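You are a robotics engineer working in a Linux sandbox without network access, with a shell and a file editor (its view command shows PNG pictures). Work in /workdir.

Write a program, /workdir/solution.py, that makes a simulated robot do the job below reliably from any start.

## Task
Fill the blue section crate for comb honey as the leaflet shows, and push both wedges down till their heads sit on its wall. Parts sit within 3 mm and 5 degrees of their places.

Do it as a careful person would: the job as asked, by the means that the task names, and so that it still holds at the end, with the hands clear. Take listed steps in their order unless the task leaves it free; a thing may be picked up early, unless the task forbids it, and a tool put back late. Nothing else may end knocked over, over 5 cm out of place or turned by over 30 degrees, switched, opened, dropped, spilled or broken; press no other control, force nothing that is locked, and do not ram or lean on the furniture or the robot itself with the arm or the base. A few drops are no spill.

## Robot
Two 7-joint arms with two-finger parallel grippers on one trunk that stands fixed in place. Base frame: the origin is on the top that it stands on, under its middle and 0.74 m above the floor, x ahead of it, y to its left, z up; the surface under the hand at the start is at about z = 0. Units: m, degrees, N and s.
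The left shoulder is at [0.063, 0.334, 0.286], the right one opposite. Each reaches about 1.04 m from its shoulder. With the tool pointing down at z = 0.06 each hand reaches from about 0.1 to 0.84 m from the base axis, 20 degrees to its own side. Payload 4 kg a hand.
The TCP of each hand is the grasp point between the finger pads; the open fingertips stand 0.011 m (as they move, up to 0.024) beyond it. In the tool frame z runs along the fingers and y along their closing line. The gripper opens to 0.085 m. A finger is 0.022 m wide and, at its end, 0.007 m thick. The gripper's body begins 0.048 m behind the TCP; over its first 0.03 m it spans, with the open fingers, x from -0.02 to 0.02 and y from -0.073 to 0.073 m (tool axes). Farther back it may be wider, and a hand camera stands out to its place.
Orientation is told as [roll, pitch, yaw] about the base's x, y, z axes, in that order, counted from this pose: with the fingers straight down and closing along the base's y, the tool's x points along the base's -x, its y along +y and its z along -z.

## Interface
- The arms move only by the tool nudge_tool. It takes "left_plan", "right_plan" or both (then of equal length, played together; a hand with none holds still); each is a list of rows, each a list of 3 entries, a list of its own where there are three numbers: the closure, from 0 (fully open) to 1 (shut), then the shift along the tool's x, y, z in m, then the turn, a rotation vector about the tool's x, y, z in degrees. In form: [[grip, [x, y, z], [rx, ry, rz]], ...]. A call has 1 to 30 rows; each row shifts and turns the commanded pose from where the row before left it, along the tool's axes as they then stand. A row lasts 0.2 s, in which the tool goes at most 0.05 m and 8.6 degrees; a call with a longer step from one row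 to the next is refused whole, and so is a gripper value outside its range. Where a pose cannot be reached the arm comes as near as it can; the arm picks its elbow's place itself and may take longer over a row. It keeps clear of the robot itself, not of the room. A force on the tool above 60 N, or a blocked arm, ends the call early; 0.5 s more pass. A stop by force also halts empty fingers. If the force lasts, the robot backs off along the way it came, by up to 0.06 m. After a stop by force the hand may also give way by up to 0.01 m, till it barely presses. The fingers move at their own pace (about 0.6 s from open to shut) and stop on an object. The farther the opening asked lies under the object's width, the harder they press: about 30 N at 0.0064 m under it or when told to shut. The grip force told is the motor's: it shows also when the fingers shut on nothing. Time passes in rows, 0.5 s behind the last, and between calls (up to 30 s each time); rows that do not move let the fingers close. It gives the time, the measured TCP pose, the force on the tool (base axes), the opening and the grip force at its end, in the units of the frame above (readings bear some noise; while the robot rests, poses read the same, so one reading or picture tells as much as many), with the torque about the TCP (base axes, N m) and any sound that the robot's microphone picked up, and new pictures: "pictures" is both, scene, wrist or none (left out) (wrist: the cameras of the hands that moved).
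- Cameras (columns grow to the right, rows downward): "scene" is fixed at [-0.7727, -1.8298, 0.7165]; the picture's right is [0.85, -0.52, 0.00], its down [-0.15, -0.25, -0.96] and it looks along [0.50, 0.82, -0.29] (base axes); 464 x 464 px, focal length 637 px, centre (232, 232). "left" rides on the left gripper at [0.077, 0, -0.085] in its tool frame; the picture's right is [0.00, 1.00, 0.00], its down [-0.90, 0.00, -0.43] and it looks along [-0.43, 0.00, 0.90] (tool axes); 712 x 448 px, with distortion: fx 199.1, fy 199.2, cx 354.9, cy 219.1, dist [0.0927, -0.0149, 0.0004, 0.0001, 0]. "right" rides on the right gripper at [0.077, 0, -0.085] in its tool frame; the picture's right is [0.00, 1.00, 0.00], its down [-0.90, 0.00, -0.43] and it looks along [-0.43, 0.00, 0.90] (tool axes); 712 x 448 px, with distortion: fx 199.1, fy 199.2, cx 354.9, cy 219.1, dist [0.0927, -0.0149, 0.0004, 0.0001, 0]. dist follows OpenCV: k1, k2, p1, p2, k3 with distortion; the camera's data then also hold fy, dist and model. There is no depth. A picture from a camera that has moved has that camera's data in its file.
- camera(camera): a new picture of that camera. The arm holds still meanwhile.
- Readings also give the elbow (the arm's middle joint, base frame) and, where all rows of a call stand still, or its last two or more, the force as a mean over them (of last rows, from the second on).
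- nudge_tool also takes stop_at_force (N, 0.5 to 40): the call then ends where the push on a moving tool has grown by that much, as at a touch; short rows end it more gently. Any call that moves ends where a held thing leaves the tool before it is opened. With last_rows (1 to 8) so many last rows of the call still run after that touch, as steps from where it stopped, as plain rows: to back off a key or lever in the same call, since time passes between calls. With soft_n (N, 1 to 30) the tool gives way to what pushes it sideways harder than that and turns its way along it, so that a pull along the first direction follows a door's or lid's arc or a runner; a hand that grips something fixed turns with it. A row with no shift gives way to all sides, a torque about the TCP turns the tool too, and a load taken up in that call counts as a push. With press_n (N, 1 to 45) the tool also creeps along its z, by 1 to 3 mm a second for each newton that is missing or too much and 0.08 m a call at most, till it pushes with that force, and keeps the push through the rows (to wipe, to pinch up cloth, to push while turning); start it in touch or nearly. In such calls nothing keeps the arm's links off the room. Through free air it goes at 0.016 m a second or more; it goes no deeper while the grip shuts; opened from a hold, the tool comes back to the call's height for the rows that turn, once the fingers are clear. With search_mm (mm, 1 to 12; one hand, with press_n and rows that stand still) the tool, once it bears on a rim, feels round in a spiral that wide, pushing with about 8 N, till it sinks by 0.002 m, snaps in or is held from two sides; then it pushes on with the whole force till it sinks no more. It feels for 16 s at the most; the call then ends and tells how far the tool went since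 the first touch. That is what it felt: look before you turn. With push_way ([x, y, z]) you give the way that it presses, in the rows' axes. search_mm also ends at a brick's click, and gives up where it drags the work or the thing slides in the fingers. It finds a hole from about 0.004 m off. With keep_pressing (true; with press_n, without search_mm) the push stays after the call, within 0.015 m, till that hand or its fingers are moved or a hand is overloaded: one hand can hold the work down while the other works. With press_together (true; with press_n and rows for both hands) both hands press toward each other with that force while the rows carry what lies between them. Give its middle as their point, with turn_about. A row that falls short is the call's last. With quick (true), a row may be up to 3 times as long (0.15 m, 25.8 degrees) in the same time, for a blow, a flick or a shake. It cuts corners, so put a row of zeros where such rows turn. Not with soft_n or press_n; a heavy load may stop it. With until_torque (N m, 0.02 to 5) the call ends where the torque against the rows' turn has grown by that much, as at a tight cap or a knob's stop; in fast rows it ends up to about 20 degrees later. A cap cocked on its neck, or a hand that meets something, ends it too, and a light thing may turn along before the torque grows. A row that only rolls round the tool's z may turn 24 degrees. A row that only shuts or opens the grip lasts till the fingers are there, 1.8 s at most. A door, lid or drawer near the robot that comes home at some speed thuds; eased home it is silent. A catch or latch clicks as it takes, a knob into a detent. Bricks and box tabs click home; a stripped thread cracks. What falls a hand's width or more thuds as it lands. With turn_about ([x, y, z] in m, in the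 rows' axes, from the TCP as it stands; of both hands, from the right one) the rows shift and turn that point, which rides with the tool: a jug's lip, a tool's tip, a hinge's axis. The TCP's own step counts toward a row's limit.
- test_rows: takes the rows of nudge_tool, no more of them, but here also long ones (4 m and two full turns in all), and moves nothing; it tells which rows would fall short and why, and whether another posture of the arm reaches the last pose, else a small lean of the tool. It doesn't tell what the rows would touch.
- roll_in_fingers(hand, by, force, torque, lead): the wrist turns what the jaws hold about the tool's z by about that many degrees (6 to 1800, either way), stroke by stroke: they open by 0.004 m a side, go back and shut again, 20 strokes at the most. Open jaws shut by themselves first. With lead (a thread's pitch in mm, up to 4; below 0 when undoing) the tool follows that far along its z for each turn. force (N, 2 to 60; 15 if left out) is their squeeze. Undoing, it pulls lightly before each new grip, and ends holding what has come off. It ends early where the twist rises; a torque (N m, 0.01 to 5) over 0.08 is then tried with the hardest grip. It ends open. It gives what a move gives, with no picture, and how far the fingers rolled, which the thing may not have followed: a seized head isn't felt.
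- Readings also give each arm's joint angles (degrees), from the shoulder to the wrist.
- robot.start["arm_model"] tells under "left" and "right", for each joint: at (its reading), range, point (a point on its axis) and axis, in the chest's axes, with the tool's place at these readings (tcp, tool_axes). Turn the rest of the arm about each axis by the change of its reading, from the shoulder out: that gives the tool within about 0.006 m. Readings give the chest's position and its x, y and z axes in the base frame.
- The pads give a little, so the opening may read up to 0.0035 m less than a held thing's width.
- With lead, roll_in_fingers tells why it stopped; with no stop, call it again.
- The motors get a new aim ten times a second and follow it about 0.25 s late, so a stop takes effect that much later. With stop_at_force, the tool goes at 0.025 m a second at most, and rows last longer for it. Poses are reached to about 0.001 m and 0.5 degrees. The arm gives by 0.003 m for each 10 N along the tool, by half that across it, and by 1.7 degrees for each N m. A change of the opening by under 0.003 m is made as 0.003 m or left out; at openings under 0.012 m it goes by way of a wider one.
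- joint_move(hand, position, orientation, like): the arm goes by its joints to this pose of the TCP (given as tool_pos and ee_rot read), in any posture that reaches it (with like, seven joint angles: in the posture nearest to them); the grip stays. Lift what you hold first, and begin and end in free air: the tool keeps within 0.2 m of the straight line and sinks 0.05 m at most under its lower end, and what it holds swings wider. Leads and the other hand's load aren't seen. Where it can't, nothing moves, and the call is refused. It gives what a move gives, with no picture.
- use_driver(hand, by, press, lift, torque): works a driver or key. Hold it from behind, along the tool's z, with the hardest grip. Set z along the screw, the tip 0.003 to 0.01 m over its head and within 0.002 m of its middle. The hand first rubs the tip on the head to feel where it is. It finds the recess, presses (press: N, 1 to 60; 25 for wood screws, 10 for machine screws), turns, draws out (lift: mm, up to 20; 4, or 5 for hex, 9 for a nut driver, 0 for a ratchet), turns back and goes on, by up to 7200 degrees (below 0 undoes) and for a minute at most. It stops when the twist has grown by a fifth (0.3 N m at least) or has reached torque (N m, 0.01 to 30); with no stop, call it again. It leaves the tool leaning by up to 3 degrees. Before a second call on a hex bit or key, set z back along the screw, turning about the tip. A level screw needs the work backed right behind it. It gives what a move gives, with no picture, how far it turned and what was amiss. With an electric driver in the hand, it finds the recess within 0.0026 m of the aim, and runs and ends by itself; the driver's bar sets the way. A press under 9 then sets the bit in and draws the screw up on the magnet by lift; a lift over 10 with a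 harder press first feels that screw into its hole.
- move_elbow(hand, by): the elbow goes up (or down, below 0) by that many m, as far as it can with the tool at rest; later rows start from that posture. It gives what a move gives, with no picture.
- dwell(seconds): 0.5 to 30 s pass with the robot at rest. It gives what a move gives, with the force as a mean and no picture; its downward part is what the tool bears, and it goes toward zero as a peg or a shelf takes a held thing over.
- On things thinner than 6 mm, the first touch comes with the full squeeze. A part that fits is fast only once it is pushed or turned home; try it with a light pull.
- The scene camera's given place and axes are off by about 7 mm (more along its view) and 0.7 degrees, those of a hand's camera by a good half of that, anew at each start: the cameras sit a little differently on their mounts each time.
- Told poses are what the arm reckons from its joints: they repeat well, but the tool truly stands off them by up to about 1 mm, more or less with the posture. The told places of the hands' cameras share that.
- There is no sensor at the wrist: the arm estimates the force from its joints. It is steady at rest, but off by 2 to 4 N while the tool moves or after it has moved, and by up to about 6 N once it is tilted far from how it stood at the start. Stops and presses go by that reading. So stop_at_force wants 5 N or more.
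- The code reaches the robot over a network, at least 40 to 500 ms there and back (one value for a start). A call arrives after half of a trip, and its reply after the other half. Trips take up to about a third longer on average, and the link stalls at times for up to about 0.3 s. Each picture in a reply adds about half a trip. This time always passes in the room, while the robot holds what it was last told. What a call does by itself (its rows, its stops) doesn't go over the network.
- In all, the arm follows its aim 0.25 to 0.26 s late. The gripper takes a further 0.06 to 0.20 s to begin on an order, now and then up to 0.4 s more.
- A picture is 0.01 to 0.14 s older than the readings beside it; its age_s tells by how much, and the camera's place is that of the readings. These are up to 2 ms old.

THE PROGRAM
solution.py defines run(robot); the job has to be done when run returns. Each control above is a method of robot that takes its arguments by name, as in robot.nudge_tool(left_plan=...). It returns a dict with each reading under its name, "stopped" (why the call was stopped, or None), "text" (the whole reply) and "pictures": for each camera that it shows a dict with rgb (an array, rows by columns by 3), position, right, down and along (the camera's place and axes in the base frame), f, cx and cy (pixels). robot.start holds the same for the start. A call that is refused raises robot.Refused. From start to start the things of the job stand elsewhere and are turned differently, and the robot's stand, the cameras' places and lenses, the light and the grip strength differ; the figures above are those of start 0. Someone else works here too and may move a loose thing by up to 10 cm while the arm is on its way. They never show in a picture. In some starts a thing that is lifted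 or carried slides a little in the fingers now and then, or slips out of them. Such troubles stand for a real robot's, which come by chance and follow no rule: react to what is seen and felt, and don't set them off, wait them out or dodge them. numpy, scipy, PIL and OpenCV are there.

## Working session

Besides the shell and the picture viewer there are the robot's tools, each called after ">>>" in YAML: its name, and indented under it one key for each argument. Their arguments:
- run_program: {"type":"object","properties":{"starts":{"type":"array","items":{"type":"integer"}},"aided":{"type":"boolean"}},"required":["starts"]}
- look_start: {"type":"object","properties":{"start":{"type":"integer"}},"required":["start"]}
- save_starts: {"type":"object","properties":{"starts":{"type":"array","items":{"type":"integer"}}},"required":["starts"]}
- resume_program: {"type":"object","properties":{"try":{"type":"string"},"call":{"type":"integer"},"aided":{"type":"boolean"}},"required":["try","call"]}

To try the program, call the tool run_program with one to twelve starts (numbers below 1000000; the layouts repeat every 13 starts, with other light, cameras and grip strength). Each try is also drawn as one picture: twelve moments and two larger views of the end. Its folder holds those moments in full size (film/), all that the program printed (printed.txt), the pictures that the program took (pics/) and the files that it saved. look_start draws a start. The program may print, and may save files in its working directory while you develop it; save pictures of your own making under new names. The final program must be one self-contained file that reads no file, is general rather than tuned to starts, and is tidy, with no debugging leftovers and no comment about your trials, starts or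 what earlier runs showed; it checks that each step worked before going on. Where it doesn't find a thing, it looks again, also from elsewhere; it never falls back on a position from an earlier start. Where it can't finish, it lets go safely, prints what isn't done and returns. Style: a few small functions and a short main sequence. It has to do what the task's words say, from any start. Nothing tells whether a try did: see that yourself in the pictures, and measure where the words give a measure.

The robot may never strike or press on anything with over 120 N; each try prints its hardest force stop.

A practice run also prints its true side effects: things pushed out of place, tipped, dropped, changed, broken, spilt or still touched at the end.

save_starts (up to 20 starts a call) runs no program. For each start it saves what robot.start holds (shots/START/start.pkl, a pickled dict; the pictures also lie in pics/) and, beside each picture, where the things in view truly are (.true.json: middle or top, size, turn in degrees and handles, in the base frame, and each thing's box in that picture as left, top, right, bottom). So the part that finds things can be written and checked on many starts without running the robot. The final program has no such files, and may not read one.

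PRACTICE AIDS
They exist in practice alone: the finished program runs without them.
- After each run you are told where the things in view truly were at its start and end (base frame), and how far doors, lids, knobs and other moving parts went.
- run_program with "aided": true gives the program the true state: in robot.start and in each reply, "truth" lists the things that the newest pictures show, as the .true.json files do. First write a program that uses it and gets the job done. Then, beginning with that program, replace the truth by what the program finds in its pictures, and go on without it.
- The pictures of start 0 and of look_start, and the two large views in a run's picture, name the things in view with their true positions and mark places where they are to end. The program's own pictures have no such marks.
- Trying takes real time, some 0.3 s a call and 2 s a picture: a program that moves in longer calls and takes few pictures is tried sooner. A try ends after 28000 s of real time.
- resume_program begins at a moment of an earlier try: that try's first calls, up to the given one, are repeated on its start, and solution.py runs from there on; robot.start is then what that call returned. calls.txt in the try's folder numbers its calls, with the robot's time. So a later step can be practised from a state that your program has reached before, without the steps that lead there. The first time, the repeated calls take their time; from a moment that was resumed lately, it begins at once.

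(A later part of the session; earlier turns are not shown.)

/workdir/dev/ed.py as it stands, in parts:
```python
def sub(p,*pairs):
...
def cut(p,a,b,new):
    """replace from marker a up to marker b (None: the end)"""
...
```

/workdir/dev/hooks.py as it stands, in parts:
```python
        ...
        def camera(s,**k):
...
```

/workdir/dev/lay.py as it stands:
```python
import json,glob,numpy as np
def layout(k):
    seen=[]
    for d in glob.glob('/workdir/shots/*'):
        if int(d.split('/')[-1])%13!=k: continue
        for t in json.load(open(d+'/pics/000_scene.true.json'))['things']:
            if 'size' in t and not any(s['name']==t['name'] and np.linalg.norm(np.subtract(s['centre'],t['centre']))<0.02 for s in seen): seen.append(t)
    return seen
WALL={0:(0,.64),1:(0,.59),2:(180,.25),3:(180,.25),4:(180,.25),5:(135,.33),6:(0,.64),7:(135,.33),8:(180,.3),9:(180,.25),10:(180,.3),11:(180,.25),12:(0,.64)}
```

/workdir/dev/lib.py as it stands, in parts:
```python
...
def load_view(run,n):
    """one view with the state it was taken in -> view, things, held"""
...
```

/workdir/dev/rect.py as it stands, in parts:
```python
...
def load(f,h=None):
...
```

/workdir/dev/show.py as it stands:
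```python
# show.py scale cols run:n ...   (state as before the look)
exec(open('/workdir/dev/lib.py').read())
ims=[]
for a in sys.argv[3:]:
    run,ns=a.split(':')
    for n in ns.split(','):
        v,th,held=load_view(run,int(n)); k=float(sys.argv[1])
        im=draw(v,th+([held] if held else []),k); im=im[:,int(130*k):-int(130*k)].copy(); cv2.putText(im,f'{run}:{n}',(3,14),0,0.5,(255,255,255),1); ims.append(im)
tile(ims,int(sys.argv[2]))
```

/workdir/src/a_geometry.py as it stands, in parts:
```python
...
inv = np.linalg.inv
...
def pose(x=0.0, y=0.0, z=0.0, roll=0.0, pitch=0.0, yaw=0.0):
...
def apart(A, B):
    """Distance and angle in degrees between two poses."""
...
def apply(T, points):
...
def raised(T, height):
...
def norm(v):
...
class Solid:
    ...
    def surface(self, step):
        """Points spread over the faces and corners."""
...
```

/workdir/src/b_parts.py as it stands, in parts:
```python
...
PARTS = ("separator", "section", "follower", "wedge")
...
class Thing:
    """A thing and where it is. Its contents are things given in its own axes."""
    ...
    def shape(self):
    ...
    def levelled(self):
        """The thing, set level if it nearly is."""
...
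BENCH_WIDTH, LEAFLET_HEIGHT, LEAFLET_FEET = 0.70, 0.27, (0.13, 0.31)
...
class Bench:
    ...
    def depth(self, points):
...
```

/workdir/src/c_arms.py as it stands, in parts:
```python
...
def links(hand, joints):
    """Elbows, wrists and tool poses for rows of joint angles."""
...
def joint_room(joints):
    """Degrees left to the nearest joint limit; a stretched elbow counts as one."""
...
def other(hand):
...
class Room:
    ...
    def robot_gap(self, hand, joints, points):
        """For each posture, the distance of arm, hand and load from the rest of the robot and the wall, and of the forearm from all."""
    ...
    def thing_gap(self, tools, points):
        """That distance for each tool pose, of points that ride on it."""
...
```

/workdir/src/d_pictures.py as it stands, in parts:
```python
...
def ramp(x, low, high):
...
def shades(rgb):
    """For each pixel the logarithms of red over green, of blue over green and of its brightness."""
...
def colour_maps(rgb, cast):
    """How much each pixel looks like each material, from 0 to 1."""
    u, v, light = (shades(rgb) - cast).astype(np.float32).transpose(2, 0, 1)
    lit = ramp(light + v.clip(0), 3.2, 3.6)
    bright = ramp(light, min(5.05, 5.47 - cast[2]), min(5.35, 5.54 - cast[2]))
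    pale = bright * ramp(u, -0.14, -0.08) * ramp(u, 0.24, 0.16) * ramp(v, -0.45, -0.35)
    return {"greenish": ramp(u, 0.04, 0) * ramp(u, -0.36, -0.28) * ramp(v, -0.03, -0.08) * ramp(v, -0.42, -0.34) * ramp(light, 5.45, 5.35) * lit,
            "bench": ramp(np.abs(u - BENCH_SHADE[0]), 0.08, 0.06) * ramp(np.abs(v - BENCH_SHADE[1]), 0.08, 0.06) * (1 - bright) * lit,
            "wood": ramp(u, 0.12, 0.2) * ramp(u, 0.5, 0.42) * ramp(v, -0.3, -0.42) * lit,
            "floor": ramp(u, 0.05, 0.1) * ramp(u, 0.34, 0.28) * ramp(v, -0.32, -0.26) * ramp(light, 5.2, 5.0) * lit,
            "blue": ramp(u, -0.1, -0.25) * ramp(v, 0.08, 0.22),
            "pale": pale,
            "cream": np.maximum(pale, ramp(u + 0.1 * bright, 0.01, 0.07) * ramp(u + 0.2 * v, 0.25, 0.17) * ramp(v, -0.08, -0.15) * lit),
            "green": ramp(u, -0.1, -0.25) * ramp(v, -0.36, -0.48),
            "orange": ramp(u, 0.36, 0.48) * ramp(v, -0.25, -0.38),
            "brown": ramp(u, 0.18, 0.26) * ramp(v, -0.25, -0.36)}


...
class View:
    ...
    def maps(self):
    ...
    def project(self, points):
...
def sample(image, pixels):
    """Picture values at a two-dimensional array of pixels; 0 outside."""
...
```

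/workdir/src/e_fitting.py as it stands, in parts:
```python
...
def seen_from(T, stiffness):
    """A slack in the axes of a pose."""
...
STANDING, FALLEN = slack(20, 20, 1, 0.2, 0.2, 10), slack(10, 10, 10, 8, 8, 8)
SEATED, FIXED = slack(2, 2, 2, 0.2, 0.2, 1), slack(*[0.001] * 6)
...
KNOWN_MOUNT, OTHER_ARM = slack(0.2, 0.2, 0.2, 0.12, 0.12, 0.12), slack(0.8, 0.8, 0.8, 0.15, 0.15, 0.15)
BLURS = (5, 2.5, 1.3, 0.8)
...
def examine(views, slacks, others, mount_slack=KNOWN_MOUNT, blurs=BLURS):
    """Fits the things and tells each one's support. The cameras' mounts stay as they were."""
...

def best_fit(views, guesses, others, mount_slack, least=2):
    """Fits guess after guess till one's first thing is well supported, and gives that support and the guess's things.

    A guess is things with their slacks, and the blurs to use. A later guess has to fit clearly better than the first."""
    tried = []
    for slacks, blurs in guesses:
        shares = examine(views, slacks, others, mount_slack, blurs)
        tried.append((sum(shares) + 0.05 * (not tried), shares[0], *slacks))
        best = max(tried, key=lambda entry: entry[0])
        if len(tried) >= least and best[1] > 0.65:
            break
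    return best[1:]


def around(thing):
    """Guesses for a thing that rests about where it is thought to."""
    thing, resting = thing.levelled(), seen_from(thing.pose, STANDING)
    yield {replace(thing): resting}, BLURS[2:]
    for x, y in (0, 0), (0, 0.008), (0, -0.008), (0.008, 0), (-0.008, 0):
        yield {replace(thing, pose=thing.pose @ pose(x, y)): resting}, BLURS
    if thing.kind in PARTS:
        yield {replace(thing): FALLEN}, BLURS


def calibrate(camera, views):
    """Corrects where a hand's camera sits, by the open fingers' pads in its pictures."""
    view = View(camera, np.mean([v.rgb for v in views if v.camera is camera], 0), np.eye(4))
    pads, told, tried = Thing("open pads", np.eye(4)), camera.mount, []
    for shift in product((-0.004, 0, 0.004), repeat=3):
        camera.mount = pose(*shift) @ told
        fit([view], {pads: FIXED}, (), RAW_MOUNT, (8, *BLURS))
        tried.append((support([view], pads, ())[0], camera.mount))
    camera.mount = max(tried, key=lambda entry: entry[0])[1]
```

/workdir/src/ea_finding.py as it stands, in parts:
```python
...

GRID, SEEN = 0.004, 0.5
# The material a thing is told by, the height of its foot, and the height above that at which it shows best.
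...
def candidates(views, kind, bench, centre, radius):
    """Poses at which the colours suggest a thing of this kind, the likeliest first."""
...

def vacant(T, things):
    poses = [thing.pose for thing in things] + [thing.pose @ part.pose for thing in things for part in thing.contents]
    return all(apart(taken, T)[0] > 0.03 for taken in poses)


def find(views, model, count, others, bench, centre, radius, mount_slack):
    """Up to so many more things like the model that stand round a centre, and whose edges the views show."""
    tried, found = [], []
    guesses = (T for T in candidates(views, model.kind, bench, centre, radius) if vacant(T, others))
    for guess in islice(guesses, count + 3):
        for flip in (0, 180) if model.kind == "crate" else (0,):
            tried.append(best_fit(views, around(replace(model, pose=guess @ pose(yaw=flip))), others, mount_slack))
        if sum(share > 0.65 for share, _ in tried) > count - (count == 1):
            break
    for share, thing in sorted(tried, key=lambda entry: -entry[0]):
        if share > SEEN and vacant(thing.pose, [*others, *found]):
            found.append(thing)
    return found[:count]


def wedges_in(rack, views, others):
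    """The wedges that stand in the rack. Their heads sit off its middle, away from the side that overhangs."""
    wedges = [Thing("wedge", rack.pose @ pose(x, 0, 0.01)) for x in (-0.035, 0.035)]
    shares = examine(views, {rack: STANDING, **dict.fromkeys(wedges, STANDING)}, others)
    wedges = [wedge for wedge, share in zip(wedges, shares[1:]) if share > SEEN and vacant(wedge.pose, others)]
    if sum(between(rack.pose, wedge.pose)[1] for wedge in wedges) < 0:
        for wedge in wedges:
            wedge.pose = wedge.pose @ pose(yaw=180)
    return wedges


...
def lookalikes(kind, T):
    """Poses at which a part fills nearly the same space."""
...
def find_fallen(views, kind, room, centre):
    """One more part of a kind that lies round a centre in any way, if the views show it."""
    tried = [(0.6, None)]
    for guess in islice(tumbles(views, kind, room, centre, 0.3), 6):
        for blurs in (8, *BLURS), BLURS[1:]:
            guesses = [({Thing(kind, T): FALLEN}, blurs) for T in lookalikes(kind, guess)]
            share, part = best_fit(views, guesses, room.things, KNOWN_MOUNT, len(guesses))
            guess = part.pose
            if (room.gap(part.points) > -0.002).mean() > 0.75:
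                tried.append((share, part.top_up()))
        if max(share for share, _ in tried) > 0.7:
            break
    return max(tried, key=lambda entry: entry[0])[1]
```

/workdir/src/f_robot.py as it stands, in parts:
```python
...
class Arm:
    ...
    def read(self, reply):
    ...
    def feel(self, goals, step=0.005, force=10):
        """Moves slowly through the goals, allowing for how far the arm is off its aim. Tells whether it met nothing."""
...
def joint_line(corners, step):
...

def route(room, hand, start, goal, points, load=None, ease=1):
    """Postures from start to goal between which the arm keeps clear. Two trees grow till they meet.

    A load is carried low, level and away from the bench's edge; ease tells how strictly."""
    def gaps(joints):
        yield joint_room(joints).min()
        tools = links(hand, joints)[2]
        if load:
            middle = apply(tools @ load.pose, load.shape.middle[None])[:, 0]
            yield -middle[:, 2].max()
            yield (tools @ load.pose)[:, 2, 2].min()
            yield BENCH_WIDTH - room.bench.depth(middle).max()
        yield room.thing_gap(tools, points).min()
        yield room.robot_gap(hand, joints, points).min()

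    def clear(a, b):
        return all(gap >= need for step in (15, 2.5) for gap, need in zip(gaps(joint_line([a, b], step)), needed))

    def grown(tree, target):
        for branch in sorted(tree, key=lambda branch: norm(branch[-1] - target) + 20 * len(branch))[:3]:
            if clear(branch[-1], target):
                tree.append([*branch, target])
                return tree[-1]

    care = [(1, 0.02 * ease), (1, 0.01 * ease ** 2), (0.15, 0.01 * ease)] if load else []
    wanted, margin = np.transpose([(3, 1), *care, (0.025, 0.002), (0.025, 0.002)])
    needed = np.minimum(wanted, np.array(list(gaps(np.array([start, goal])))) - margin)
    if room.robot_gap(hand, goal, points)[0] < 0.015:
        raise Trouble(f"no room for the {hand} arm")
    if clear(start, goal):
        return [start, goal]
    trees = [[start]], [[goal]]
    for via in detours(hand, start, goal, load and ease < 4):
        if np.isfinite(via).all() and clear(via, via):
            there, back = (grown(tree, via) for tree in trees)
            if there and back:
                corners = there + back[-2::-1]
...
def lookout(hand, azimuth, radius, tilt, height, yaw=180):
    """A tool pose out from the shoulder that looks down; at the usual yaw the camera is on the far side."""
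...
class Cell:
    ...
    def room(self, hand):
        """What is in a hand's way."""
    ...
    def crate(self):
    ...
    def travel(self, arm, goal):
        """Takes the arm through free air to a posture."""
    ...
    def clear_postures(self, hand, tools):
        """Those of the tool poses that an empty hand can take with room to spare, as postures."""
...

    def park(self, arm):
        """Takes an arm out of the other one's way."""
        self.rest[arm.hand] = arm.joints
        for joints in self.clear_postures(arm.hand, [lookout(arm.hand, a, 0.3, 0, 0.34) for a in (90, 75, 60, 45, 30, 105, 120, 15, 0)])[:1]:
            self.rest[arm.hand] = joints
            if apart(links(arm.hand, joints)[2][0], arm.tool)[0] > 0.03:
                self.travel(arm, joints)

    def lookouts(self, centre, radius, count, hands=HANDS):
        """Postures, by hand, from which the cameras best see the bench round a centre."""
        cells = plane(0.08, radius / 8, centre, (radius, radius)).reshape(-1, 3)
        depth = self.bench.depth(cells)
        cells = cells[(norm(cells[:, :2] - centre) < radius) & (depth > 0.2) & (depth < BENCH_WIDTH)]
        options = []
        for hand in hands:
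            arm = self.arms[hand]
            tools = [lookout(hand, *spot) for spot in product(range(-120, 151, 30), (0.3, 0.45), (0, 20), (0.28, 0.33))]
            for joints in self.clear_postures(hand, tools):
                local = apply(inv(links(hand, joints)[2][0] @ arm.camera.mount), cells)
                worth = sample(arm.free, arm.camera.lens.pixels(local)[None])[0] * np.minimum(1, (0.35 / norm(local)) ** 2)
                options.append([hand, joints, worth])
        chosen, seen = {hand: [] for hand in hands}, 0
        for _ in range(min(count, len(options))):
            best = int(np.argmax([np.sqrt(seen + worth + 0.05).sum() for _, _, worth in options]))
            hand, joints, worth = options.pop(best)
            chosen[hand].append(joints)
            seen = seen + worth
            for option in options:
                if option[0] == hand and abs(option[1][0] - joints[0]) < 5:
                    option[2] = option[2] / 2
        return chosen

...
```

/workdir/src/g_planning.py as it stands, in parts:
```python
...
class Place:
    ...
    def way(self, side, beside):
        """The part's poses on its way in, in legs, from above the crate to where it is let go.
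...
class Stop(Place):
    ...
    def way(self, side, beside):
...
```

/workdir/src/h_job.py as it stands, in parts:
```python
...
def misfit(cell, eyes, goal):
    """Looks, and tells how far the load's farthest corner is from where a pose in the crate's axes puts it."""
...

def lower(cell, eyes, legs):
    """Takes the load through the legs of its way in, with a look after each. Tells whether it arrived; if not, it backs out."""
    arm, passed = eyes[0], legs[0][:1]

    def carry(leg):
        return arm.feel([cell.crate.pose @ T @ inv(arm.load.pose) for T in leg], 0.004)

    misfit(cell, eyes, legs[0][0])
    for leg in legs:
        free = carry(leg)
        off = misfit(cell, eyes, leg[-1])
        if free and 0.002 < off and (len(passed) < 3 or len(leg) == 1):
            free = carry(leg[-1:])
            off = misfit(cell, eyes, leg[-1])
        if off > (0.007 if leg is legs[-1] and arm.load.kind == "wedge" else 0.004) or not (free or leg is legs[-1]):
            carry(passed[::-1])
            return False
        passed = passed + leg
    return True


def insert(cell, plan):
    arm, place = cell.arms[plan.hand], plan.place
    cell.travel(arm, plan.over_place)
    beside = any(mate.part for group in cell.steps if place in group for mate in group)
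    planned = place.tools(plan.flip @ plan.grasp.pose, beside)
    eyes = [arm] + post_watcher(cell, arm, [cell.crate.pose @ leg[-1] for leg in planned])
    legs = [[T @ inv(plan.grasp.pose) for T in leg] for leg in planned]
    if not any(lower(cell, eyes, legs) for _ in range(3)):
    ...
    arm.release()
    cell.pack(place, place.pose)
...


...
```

```bash
cd /workdir && grep 'v195+' runs/018_start0/log.txt | cut -c1-120; OMP_NUM_THREADS=1 python dev/show.py 1 3 018_start0:195,196,198 018_start4:46,47,48
```

```text
[1265]   v195+ cra 0.67 moved -0.1 -0.1 0.1 -0.3 0.0 0.2
[1265]   v195+ cra 0.67 moved -0.1 -0.1 0.1 -0.3 0.0 0.2
[1265]   v195+ wed 0.57 at -65.3 -58.6 51.2 0.7 -0.2 -0.2 moved 0.1 0.0 -0.3 0.2 0.0 0.0 | cra 0.67 
[1265]   v195+ wed 0.64 at -65.3 -57.7 48.7 -0.0 -0.2 -0.2 moved 0.1 0.9 -3.2 -0.4 0.0 -0.0 | cra 0.67 
[1265]   v195+ wed 0.64 at -65.3 -57.5 48.8 0.2 -0.2 -0.2 moved 0.1 1.0 -3.0 -0.3 0.0 -0.0 | cra 0.67 
[1265]   v195+ wed 0.64 at -65.3 -57.7 48.9 0.1 -0.2 -0.2 moved 0.1 0.8 0.0 -0.4 0.0 -0.0 | cra 0.67 
[1265]   v195+ wed 0.64 at -65.3 -57.6 48.7 0.1 -0.2 -0.2 moved 0.1 1.0 6.8 -0.4 0.0 -0.0 | cra 0.67 
[1265]   v195+ wed 0.38 at -65.6 -72.1 37.9 -16.6 -0.3 -0.2 moved -0.1 -2.7 -12.1 -9.0 -0.1 -0.0 | cra 0.67 
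[1265]   v195+ wed 0.37 at -65.6 -72.3 38.0 -16.7 -0.3 -0.2 moved -0.1 -3.8 -5.2 -9.1 -0.1 0.0 | cra 0.67 
[1265]   v195+ wed 0.62 at -65.3 -57.3 48.8 0.4 -0.2 -0.2 moved 0.1 -7.9 0.6 -8.0 0.0 -0.0 | cra 0.67 
[1265]   v195+ wed 0.59 at -65.3 -57.2 48.3 0.2 -0.1 -0.2 moved 0.1 -6.9 6.9 -8.3 0.0 -0.0 | cra 0.67 
[1265]   v195+ wed 0.37 at -65.6 -75.3 37.8 -19.8 -0.3 -0.2 moved -0.1 5.2 -12.8 -4.2 -0.1 0.0 | cra 0.67 
[1265]   v195+ wed 0.37 at -65.7 -75.3 37.8 -19.7 -0.3 -0.2 moved -0.1 3.3 -6.1 -4.2 -0.1 0.0 | cra 0.67 
[1265]   v195+ wed 0.41 at -65.4 -43.5 55.7 17.0 -0.2 -0.2 moved 0.0 -2.0 5.1 0.6 0.0 -0.0 | cra 0.67 
[1265]   v195+ wed 0.62 at -65.8 -39.3 32.6 16.6 -0.3 -0.2 moved -0.2 -2.5 -11.4 0.2 -0.1 0.0 | cra 0.67 
[1265]   v195+ wed 0.34 at -65.9 -79.5 49.9 -23.9 -0.3 -0.2 moved -0.2 9.8 -1.8 1.6 -0.1 -0.0 | cra 0.67 
[1265]   v195+ wed 0.36 at -65.6 -77.0 37.4 -21.7 -0.3 -0.2 moved -0.1 14.4 -5.7 3.9 -0.1 -0.1 | cra 0.67 
[1265]   v195+ wed 0.40 at -65.5 -27.0 48.6 29.6 -0.2 -0.2 moved -0.1 -0.9 -7.1 3.2 -0.0 0.0 | cra 0.66 
[1265]   v195+ wed 0.65 at -65.3 -30.9 31.9 21.3 -0.2 -0.2 moved 0.0 -8.7 -14.0 -5.2 0.0 0.0 | cra 0.67 
[1265]   v195+ wed 0.26 at -65.2 -99.2 64.3 -39.9 -0.1 -0.2 moved 0.2 -0.5 1.0 -2.3 0.1 0.0 | cra 0.66 
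[1265]   v195+ wed 0.19 at -65.4 -93.5 54.6 -31.4 -0.2 -0.2 moved 0.1 5.5 2.3 6.2 0.1 0.0 | cra 0.66 
[1265]   v195+ wed 0.44 at -65.5 -14.5 61.2 41.8 -0.2 -0.2 moved -0.1 1.4 -3.0 3.4 -0.0 0.0 | cra 0.66 
[1265]   v195+ wed 0.38 at -65.4 -15.9 53.1 39.9 -0.2 -0.2 moved 0.0 -0.3 -3.0 1.5 0.0 0.0 | cra 0.66 
```

View /tmp/m.png

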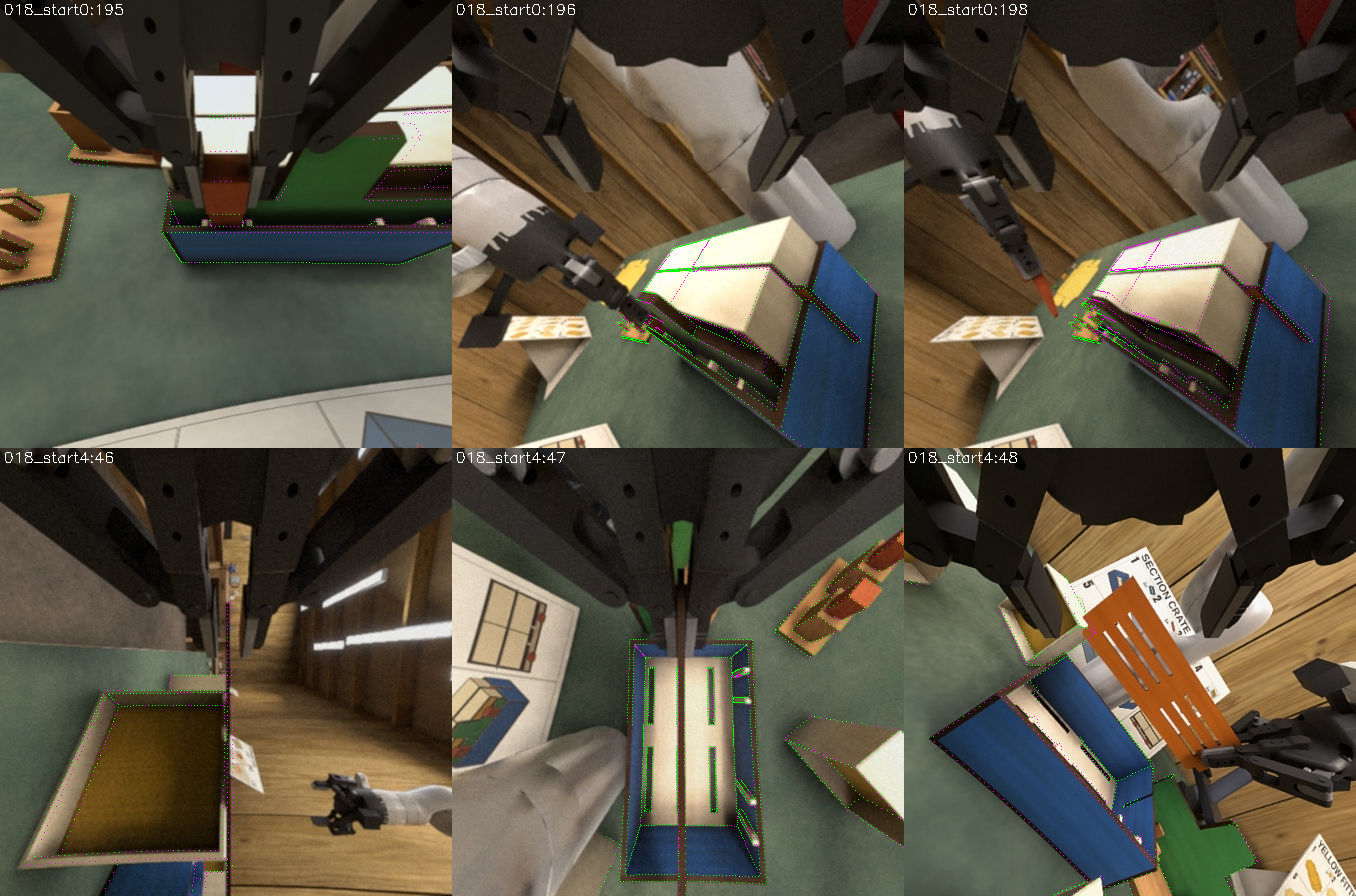

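```bash
cd /workdir && cat > /tmp/c.py <<'E'
exec(open('/workdir/dev/lib.py').read())
import os
# colours of separator pixels in many views
for run,ns in (('018_start11',(23,25,26,119)),('018_start6',(24,25,26)),('018_start4',(32,33,34)),('018_start0',(24,25,26))):
  for n in ns:
    v,th,_=load_view(run,n)
    if run=='018_start11': P=np.array([[0.30,0.44,0.09]])+np.random.default_rng(0).normal(0,0.012,(200,3))*(1,1,0)
    else:
        _,th2,_=load_view(run,ns[-1]+1); s=[t for t in th2 if t.kind=='separator'][0]; P=apply(s.pose,s.shape.surface(0.008)*(0.9,1,0.8)+(0,0,0.007))
    px=v.project(P)[None]; ok=sample(v.free,px)[0]>0.99
    if ok.sum()<20: continue
    sh=sample((shades(v.rgb)-v.camera.cast).astype(np.float32),px)[0][ok]
    print(run,n,v.name,np.median(sh,0),'rgb',np.median(sample(v.rgb,px)[0][ok],0),'cast',v.camera.cast,'brown',np.median(sample(v.maps['brown'],px)[0][ok]))
E
OMP_NUM_THREADS=1 python /tmp/c.py; cat dev/t_fall.py; cat dev/t_fall3.py
```

```text
018_start11 23 left [ 0.119 -0.293  5.299] rgb [253.609 227.162 167.281] cast [-0.043  0.007  0.248] brown 0.0
018_start11 25 left [ 0.213 -0.371  5.243] rgb [238.123 195.361 133.66 ] cast [-0.043  0.007  0.248] brown 105.5
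018_start11 26 left [ 0.241 -0.399  5.195] rgb [229.    181.772 119.836] cast [-0.043  0.007  0.248] brown 192.0
018_start11 119 right [ 0.367 -0.625  5.345] rgb [253.623 171.273  91.066] cast [-0.014  0.007  0.21 ] brown 255.0
018_start6 24 left [ 0.603 -0.782  5.125] rgb [179.512  99.578  42.168] cast [-0.043  0.034  0.087] brown 255.0
018_start6 25 right [ 0.541 -0.751  5.533] rgb [222.872 131.     60.127] cast [-0.034  0.029 -0.111] brown 255.0
018_start6 26 right [ 0.549 -0.747  5.554] rgb [228.801 134.229  59.044] cast [-0.034  0.029 -0.111] brown 255.0
018_start4 32 left [ 0.382 -0.613  5.404] rgb [229.633 154.422  81.168] cast [-0.008 -0.005  0.054] brown 255.0
018_start4 33 right [ 0.406 -0.575  5.387] rgb [244.249 162.766  90.109] cast [-0.014  0.015  0.133] brown 255.0
018_start4 34 right [ 0.421 -0.631  5.322] rgb [229.817 150.995  79.22 ] cast [-0.014  0.015  0.133] brown 255.0
018_start0 24 right [ 0.515 -0.413  4.698] rgb [109.078  64.758  42.145] cast [-0.034  0.029  0.051] brown 255.0
018_start0 25 right [ 0.66  -0.711  4.405] rgb [79.677 40.336 17.111] cast [-0.034  0.029  0.051] brown 255.0
018_start0 26 right [ 0.712 -0.951  4.671] rgb [109.111  53.306  17.82 ] cast [-0.034  0.029  0.051] brown 255.0
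exec(open('/workdir/dev/droplist.py').read())
import time
def cases():
    for run,kind,ns,T in drops():
        before=truths(run,range(3,ns[0]),kind); mid=Thing(kind,T).middle
        new=[t for t in truths(run,ns,kind) if not any(norm(np.subtract(s['centre'],t['centre']))<0.004 for s in before)]
        if not any(t['centre'][2]>0 for t in new): continue
        vs=[load_view(run,n) for n in ns]; cams={}
        for v,_,_ in vs: v.camera=cams.setdefault(v.name,v.camera)
        th=vs[0][1]; views=[v[0] for v in vs]
        i=min((i for i,t in enumerate(th) if t.kind==kind),key=lambda i:1,default=None)
        L=layout(start_of(run)%13); sep,fol=[np.array(next(t for t in L if t['name']==k)['centre']) for k in('slotted separator','follower board')]
        d=fol-sep; th.append(Thing('board rack',pose(*(fol+sep)[:2]/2,yaw=np.degrees(np.arctan2(-d[0],d[1])))))
        alltrue=truths(run,ns,kind)
        th=[t for t in th if t.kind!=kind or any(norm(t.middle-s['centre'])<0.006 for s in alltrue)]
        yield run,kind,ns,mid,views,th,Bench(*views[0].d['bench']),new,alltrue
if sys.argv[0].endswith('t_fall.py'):
  for run,kind,ns,mid,views,th,bench,new,alltrue in islice(cases(),int(sys.argv[1]),None,int(sys.argv[2])):
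    t0=time.time(); c=list(islice(tumbles(views,kind,Room(bench,th,None),mid[:2],0.35),4))
    print(run[9:],kind[:3],ns[0],f'{time.time()-t0:.0f}s',' | '.join(f"{s:.2f} d{min(norm(Thing(kind,T).middle-t['centre']) for t in alltrue)*1000:.0f}" for T,s in c),flush=True)
exec(open('/workdir/dev/t_fall.py').read()); exec(open('/workdir/dev/fake.py').read())
import os
cv2.setNumThreads(1)
k=int(sys.argv[1]); F=f'/workdir/dev/fallen{k}.pkl'
if not os.path.exists(F):
    out=[]
    for run,kind,ns,mid,views,th,bench,new,alltrue in islice(cases(),k,None,2):
        t=find_fallen(views,kind,Room(bench,th,None),mid[:2])
        d=t and min(norm(t.middle-x['centre']) for x in alltrue)*1000
        if not t or d>4: print('miss',run,kind,ns[0],d); continue
        chart(bench,views+[load_view(run,n)[0] for n in range(5,12)][:0],th+[t]); bench.stations,bench.feet=views[0].d['bench'][1:]
        out.append((run,kind,ns[0],t.pose,[(x.kind,x.pose,[(c.kind,c.pose) for c in x.contents]) for x in th],(bench.frame,bench.stations,bench.feet,bench.bare.astype(np.float32))))
    pickle.dump(out,open(F,'wb'))
def setup(run,kind,n,T,th,b):
    st=pickle.load(open(f'/workdir/shots/{start_of(run)%13}/start.pkl','rb')); cell=Cell(Fake(st),leaflet_steps()); cell.bench=Bench(*b)
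    park_both(cell); part=Thing(kind,T); cell.things=[Thing(t[0],t[1],tuple(Thing(*c) for c in t[2])) for t in th]
    for t in cell.things:
        if t.kind==kind: t.kind,t.contents='open pads',(Thing(kind,np.eye(4)),)
    cell.things.append(part)
    first=[p.kind for p in cell.places].index(kind)
    for i,p in enumerate(cell.places): p.part=i<first or any(c.kind==p.kind and norm((c.pose-p.pose)[:3,3])<0.02 for c in cell.crate.contents) or None
    return cell,part
def show(p): 
    a,b=p.part.pose@p.grasp.pose,p.place.pose@p.flip@p.grasp.pose
    return f"{'STOP z%.0f'%(p.place.pose[2,3]*1000) if isinstance(p.place,Stop) else 'in'} {p.hand[0]} e{p.effort:.0f} w{p.grasp.width*1000:.0f} lean {np.degrees(np.arccos(-a[2,2].clip(-1,1))):.0f}>{np.degrees(np.arccos(-b[2,2].clip(-1,1))):.0f}"
if sys.argv[0].endswith('t_fall3.py'):
  for case in pickle.load(open(F,'rb')):
    if len(sys.argv)>2 and f'{case[0][9:]}:{case[2]}' not in sys.argv[2:] and case[1] not in sys.argv[2:]: continue
    cell,part=setup(*case); t0=time.time(); out=[]
    try:
        for _ in range(2):
            p=plan_next(cell); out.append(show(p)); arm=cell.arms[p.hand]
            cell.park(cell.arms[other(p.hand)]); arm.grip(p.grasp.width+GAPE); cell.travel(arm,p.over_part)
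            cell.things.remove(p.part); arm.empty=0; arm.load=Thing(p.part.kind,inv(p.grasp.pose)); cell.travel(arm,p.over_place); arm.load=None
            if not isinstance(p.place,Stop): break
            cell.things.append(Thing(p.part.kind,cell.crate.pose@p.place.pose@p.flip).top_up())
    except Trouble as e: out.append('** '+str(e))
    print(case[0][9:],case[1][:3],case[2],f"z{part.middle[2]*1000:.0f} t{np.degrees(np.arccos(part.pose[2,2].clip(-1,1))):.0f} d{cell.bench.depth(part.middle):.2f}",' | '.join(out),f'{time.time()-t0:.0f}s',flush=True)
```

```bash
cd /workdir && cp -r src /tmp/src_018 && cat > /tmp/e.py <<'E'
exec(open('/workdir/dev/ed.py').read())
sub('src/d_pictures.py',('"brown": ramp(u, 0.18, 0.26) * ramp(v, -0.25, -0.36)}','"brown": ramp(u + 0.12 * bright, 0.18, 0.26) * ramp(v - 0.08 * bright, -0.25, -0.36)}'))
cut('src/e_fitting.py','def best_fit','def calibrate','''def best_fit(views, guesses, others, mount_slack, least=2):
    """Fits guess after guess till one's first thing is well supported, and gives that support and the guess's things.

    A guess is things with their slacks, and the blurs to use. The farther from the first guess, the better a fit has to be."""
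    tried, expected = [], None
    for slacks, blurs in guesses:
        thing = next(iter(slacks))
        expected = expected if tried else thing.middle
        shares = examine(views, slacks, others, mount_slack, blurs)
        doubt = 0.05 * bool(tried) + 0.1 * ramp(norm(thing.middle - expected), 0.005, 0.02)
        tried.append((sum(shares) - doubt, shares[0], *slacks))
        best = max(tried, key=lambda entry: entry[0])
        if len(tried) >= least and best[1] > 0.65:
            break
    return best[1:]


def around(thing):
    """Guesses for a thing that rests about where it is thought to."""
    thing = thing.levelled()
    yield {replace(thing): seen_from(thing.pose, SEATED)}, BLURS[2:]
    for x, y in (0, 0), (0, 0.008), (0, -0.008), (0.008, 0), (-0.008, 0):
        yield {replace(thing, pose=thing.pose @ pose(x, y)): seen_from(thing.pose, STANDING)}, BLURS
    if thing.kind in PARTS:
        yield {replace(thing): FALLEN}, BLURS


''')
cut('src/ea_finding.py','def vacant','def find(','''def vacant(thing, things):
    """Whether none of these things, nor of their contents, is where this one would be."""
    things = [*things, *(Thing(part.kind, holder.pose @ part.pose) for holder in things for part in holder.contents)]
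    return all(norm(taken.middle - thing.middle) > 0.02 for taken in things if taken.kind == thing.kind)


''')
sub('src/ea_finding.py',
('guesses = (T for T in candidates(views, model.kind, bench, centre, radius) if vacant(T, others))',
 'guesses = (T for T in candidates(views, model.kind, bench, centre, radius) if all(apart(T, thing.pose)[0] > 0.03 for thing in others))'),
('vacant(thing.pose, [*others, *found])','vacant(thing, [*others, *found])'),
('if share > SEEN and vacant(wedge.pose, others)]','if share > PLAINLY_SEEN and vacant(wedge, others)]'),
('GRID, SEEN = 0.004, 0.5','GRID, SEEN, PLAINLY_SEEN = 0.004, 0.5, 0.6'),
('tried = [(0.6, None)]','tried = [(PLAINLY_SEEN, None)]'),
('''            guesses = [({Thing(kind, T): FALLEN}, blurs) for T in lookalikes(kind, guess)]
            share, part = best_fit(views, guesses, room.things, KNOWN_MOUNT, len(guesses))
''','''            parts = [Thing(kind, T) for T in lookalikes(kind, guess)]
            shares = [examine(views, {part: FALLEN}, room.things, KNOWN_MOUNT, blurs)[0] for part in parts]
            share, part = max(shares), parts[np.argmax(shares)]
'''),
('if (room.gap(part.points) > -0.002).mean() > 0.75:','if (room.gap(part.points) > -0.002).mean() > 0.75 and vacant(part, room.things):'))

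cut('src/f_robot.py','def route(','    def grown(','''def route(room, hand, start, goal, points, load=None, ease=1):
    """Postures from start to goal between which the arm keeps clear. Two trees grow till they meet.

    Near a tight end it keeps as clear as it is there. A load is carried low, level and away from the bench's edge;
    ease tells how strictly."""
    def gaps(joints):
        yield joint_room(joints)
        tools = links(hand, joints)[2]
        if load:
            middle = apply(tools @ load.pose, load.shape.middle[None])[:, 0]
            yield -middle[:, 2]
            yield (tools @ load.pose)[:, 2, 2]
            yield BENCH_WIDTH - room.bench.depth(middle)
        yield room.thing_gap(tools, points)
        yield room.robot_gap(hand, joints, points)

    def clear(a, b):
        for joints in (joint_line([a, b], step) for step in (15, 2.5)):
            far = (np.abs(joints[:, None] - [start, goal]).max(-1) - 15).clip(0)
            for gap, end, (wanted, margin, growth) in zip(gaps(joints), at_ends, needs):
                if (gap < np.minimum(wanted, (end - margin + growth * far).min(1))).any():
                    return False
        return True

''')
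sub('src/f_robot.py',('''    care = [(1, 0.02 * ease), (1, 0.01 * ease ** 2), (0.15, 0.01 * ease)] if load else []
    wanted, margin = np.transpose([(3, 1), *care, (0.025, 0.002), (0.025, 0.002)])
    needed = np.minimum(wanted, np.array(list(gaps(np.array([start, goal])))) - margin)
    if room.robot_gap(hand, goal, points)[0] < 0.015:
''','''    care = [(1, 0.02 * ease, 0), (1, 0.01 * ease ** 2, 0), (0.15, 0.01 * ease, 0)] if load else []
    needs, at_ends = [(3, 1, 0), *care, (0.025, 0.002, 0.0005), (0.025, 0.002, 0.0005)], list(gaps(np.array([start, goal])))
    if at_ends[-1][1] < (0.002 if load else 0.015):
'''))
cut('src/f_robot.py','    def park(','    def lookouts(','''    def park(self, arm, may_ask=True):
        """Takes an arm out of the other one's way. If that one blocks its own, it is parked first."""
        self.rest[arm.hand] = arm.joints
        for joints in self.clear_postures(arm.hand, [lookout(arm.hand, a, 0.3, 0, 0.34) for a in (90, 75, 60, 45, 30, 105, 120, 15, 0)])[:1]:
            self.rest[arm.hand] = joints
            try:
                if apart(links(arm.hand, joints)[2][0], arm.tool)[0] > 0.03:
                    self.travel(arm, joints)
            except Trouble:
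                if not may_ask:
                    raise
                self.park(self.arms[other(arm.hand)], False)
                self.park(arm, False)

''')
cut('src/h_job.py','def lower(','def insert(','''def lower(cell, eyes, legs):
    """Takes the load through the legs of its way in, with a look after each. Tells whether it arrived; if not, it backs out."""
    arm, height = eyes[0], eyes[0].tool[2, 3]

    def carry(leg):
        return arm.feel([cell.crate.pose @ T @ inv(arm.load.pose) for T in leg], 0.004)

    misfit(cell, eyes, legs[0][0])
    for number, leg in enumerate(legs):
        free = carry(leg)
        off = misfit(cell, eyes, leg[-1])
        if free and 0.002 < off and (number < 2 or len(leg) == 1):
            free = carry(leg[-1:])
            off = misfit(cell, eyes, leg[-1])
        if off > (0.007 if leg is legs[-1] and arm.load.kind == "wedge" else 0.004) or not (free or leg is legs[-1]):
            arm.feel([raised(arm.tool, height - arm.tool[2, 3])])
            return False
    return True


''')
E
python /tmp/e.py; cat dev/t_find.py dev/t_start.py | head -60; cat dev/fake.py; cat dev/t_plan.py; cat dev/t_load.py
```

```text
exec(open('/workdir/dev/lib.py').read())
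import time,os
from multiprocessing import Pool
cv2.setNumThreads(1)
def one(run):
    vs=load_run(run,range(12)); T=true_things(start_of(run)); bench=find_bench(vs); t0=time.time()
    vs=vs[1:]; [(calibrate(c,vs),balance(c,vs,bench)) for c in {v.camera for v in vs}]; known=[]; c=np.array([0.3,0]); r=0.9
    for kind,n in (('crate',1),('section',4),('separator',1),('follower',1),('wedge rack',1)):
        known+=find(vs,Thing(kind,None),n,known,bench,c,r,TURNED_MOUNT)
        c,r=known[0].pose[:2,3],0.55
        fit(vs,dict.fromkeys(known,STANDING),(),TURNED_MOUNT,BLURS[1:])
    known+=wedges_in(known[-1],vs,known[:-1]); find_leaflets(bench,vs,known)
    pickle.dump((bench.frame,bench.stations,bench.feet),open(f'/workdir/dev/bench{start_of(run)%13}_{run}.pkl','wb'))
    out=[]
    for th in known:
        ts=[t for t in T if t.kind==th.kind]
        if not ts: continue
        t=min(ts,key=lambda t:apart(t.pose,th.pose)[0]); d,a=apart(t.pose,th.pose)
        if th.kind not in('crate','wedge'): a=min(a,180-a)
        out.append((d*1000,a))
    b0=find_bench(load_run(run,range(3))); db=(inv(bench.frame)@b0.frame)
    s=inv(bench.frame)@known[0].pose; i=np.searchsorted(bench.stations,s[1,3]+np.arange(-.6,.61,.05))
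    return f'{run[4:]} b{bench.frame[:2,3]} d{db[0,3]:.3f},{db[1,0]:.2f} n{len(known)} worst {np.max(out,0).round(1)} '+str([round(between(known[-3].pose,w.pose)[1]*1000,1) for w in known[-2:]]).replace('np.float64','')+f' {time.time()-t0:.0f}s '+' '.join(f'{f*100:.0f}' for f in bench.feet[i])
runs=sys.argv[1:] or SURVEYS+[g.split('/')[-1] for g in sorted(glob.glob('/workdir/runs/014_*')) if os.path.exists(g+'/v011.pkl')]
with Pool(2) as p:
    for l in p.imap(one,runs): print(l,flush=True)
# parking and survey from every saved start; checks the way against the true things and the best known bench
exec(open('/workdir/dev/lib.py').read()); exec(open('/workdir/dev/fake.py').read())
import time,os
from multiprocessing import Pool
cv2.setNumThreads(1)
def one(s):
    st=pickle.load(open(f'/workdir/shots/{s}/start.pkl','rb')); t0=time.time(); cell=Cell(Fake(st),leaflet_steps())
    true=Bench(*pickle.load(open(sorted(glob.glob(f'/workdir/dev/bench{s%13}_*'))[-1 if s%13!=4 else 0],'rb'))); tt=true_things(s); worst=[9,9]; db=inv(true.frame)@cell.bench.frame
    for arm in cell.arms.values():
        def sw(j,arm=arm,old=arm.swing):
            L=joint_line([arm.joints,j],3); room=Room(true,tt,cell.arms[other(arm.hand)].joints)
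            worst[:]=np.minimum(worst,(room.robot_gap(arm.hand,L,arm.points()).min(),room.thing_gap(links(arm.hand,L)[2],arm.points()).min())); Arm.swing(arm,j)
        arm.swing=sw
    try:
        [a.rise(0.3) for a in cell.arms.values()]; park_both(cell); c=[t for t in tt if t.kind=='crate'][0].pose[:2,3]; n=len(cell.survey(c,0.48,7)); r='ok'
    except Trouble as e: r=str(e)
    return s%13,f"{s%13}/{s} {r} bench {db[0,3]*100:.0f},{np.degrees(db[1,0]):.0f} gaps {worst[0]*1000:.0f} {worst[1]*1000:.0f} {time.time()-t0:.0f}s"
with Pool(2) as p: print(' | '.join(l for _,l in sorted(p.map(one,[int(d) for d in os.listdir('/workdir/shots')]))))
# kinematic stand-in for the robot, for offline checks of the planner
class Fake:
    class Refused(Exception): pass
    def __init__(s,start):
        s.start=start; s.st=dict(start); s.t=0
        s.T={h:pose(*start[h+'_tool_pos'],*start[h+'_ee_rot'])@DOWN for h in HANDS}
    def rep(s,h=None,q=None):
        if h:
            T=s.T[h]; s.st[h+'_tool_pos']=T[:3,3].tolist(); s.st[h+'_ee_rot']=Rotation.from_matrix((T@DOWN)[:3,:3]).as_euler('xyz',degrees=True).tolist()
            s.st[h+'_joint angles']=list(posture(h,T)[0] if q is None else q)
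        s.st['time']=s.t; s.st['text']=''; return dict(s.st)
    def nudge_tool(s,**k):
        h='left' if 'left_plan' in k else 'right'; rows=k[h+'_plan']; assert 1<=len(rows)<=30
        for g,d,r in rows:
            assert norm(d)<=0.05 and norm(r)<=8.6,(d,r)
            s.T[h]=s.T[h]@twist(np.r_[d,np.radians(r)]); s.st[h+'_gripper_width']=0.085*(1-g); s.t+=0.2
        s.t+=0.7
        return s.rep(h)
    def test_rows(s,**k): return {'text':''}
    def joint_move(s,hand,position,orientation,like):
        s.T[hand]=pose(*position,*orientation)@DOWN; s.t+=4; return s.rep(hand,like)
    def dwell(s,seconds): s.t+=seconds; return s.rep()
    def camera(s,camera): return {'pictures':{camera:s.start['pictures'][camera]}}
exec(open('/workdir/dev/lib.py').read()); exec(open('/workdir/dev/fake.py').read())
import time
from multiprocessing import Pool
cv2.setNumThreads(1)
def setup(s):
    st=pickle.load(open(f'/workdir/shots/{s}/start.pkl','rb')); cell=Cell(Fake(st),leaflet_steps())
    park_both(cell); cell.things=true_things(s)
    cell.bench=Bench(*pickle.load(open(sorted(glob.glob(f'/workdir/dev/bench{s%13}_*'))[0],'rb')))
    return cell
def one(s):
    t0=time.time(); out=[]
    try:
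        cell=setup(s)
        for _ in range(8):
            p=plan_next(cell); arm=cell.arms[p.hand]
            tool=p.grasp.pose; tilt=np.degrees(np.arccos(-tool[2,2]))
            out.append(f"{p.hand[0]}{p.effort:.0f}/{tilt:.0f}")
            cell.park(cell.arms[other(p.hand)]); arm.grip(p.grasp.width+GAPE); cell.travel(arm,p.over_part)
            cell.things.remove(p.part); arm.empty=0; arm.load=Thing(p.part.kind,inv(p.grasp.pose)); cs=route(cell.room(arm.hand),arm.hand,arm.joints,p.over_place,arm.points(),arm.load)
            L=links(arm.hand,joint_line(cs,3))[2]@arm.load.pose; z,t=L[:,2,3].max()*100,np.degrees(np.arccos(L[:,2,2].clip(-1,1).min()))
            if z>15.5 or t>9: out[-1]+=f"(z{z:.0f},t{t:.0f})"
            arm.swing(p.over_place)
            tl=[cell.crate.pose@leg[-1] for leg in p.place.tools(p.flip@p.grasp.pose)]; w=post_watcher(cell,arm,tl)
            d=(w[0].tool@w[0].camera.mount)[:3,3]-tl[1][:3,3] if w else None
            out[-1]+=f"[{norm(d)*100:.0f},{abs(unit(d)@tl[1][:3,1]):.1f}]" if w else '[-]'; arm.load=None
            cell.pack(p.place,p.place.pose)
        for w in cell.steps[-1]:
            h,q,T=plan_press(cell,w); out.append(f"P{h[0]}{np.degrees(np.arccos(-T[2,2].round(6))):.0f}")
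    except Trouble as e: out.append(str(e))
    return f"{s%13} "+' '.join(out)+f' {time.time()-t0:.0f}s'
if __name__=='__main__':
  with Pool(2) as p:
    for l in p.imap(one,[int(a) for a in sys.argv[1:]] or [0,1,2,3,4,5,6,20,8,9,10,11,12]): print(l,flush=True)
# replays the looks at held parts; error of the estimate against the truth, in the crate's axes
exec(open('/workdir/dev/lib.py').read())
from multiprocessing import Pool
cv2.setNumThreads(1)
_ex=examine; SH=[]
def examine(*a,**k):
    r=_ex(*a,**k); SH.append(r[0]); return r
def truth_of(d,kind,near):
    ts=[t for t in d['truth'] or () if K.get(t['name'])==kind]
    return min(ts,key=lambda t:norm(t['centre']-near)) if ts else None
def one(run):
    out=[]; n=3; N=len(glob.glob(f'/workdir/runs/{run}/v*.pkl')); load=None
    while n<N:
        d=pickle.load(open(f'/workdir/runs/{run}/v{n:03d}.pkl','rb'))
        if not d['arms'][d['name']]['load']: n+=1; load=None; continue
        v,things,held=load_view(run,n); views=[v]; n+=1
        if n<N:
            d2=pickle.load(open(f'/workdir/runs/{run}/v{n:03d}.pkl','rb'))
            if d2['name']!=d['name'] and d2['t']==d['t']: views.append(load_view(run,n)[0]); n+=1
        a=d['arms'][d['name']]
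        if load is None:
            load=Thing(held.kind,aligned(a['load'][1],np.array([0,1.,0]),np.zeros(3))); load.pose[1,3]=0; out.append(f'\n{run[4:]} {held.kind[:3]}')
        arm=NS(tool=a['tool'],load=load); arm.held=lambda:Thing(load.kind,arm.tool@load.pose)
        cell=NS(things=things,crate=next(t for t in things if t.kind=='crate'),arms={0:arm},packed=[])
        C0=cell.crate.pose; cell.packed=[t for t in things if t.kind!='crate' and (np.abs(between(C0,t.pose)[:2])<(0.11,0.066)).all()]
        try:
            locate(cell,views,cell.crate); SH.clear(); locate_load(cell,views,arm)
        except Trouble as e: out.append(f'v{v.n}:{e}'); continue
        W=arm.held().pose; mid=apply(W,load.shape.middle[None])[0]; cm=apply(cell.crate.pose,np.array([[0,0,.0375]]))[0]
        t=truth_of(d,load.kind,mid) or truth_of(views[-1].d,load.kind,mid); c=truth_of(d,'crate',cm)
        if not t or not c: out.append('?'); continue
        e=((mid-cm)-(np.array(t['centre'])-c['centre']))@cell.crate.pose[:3,:3]*1000
        z=apply(W,load.shape.corners.reshape(-1,3))[:,2]; dt=np.degrees(np.arccos(min(W[2,2],1)))-t['tilt']
        out.append(f"{max(SH)*100:.0f}({e[0]:.0f},{e[1]:.0f},{e[2]:.0f};{dt:.0f})".replace('-0','0')+('*%d'%v.n if np.abs(e).max()>1.9 or abs(dt)>1.6 else ''))
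    return ' '.join(out)
runs=[g.split('/')[-1] for a in sys.argv[1:] for g in sorted(glob.glob(f'/workdir/runs/{a}*'))]
with Pool(2) as p:
    for l in p.map(one,runs): print(l,end='')
```

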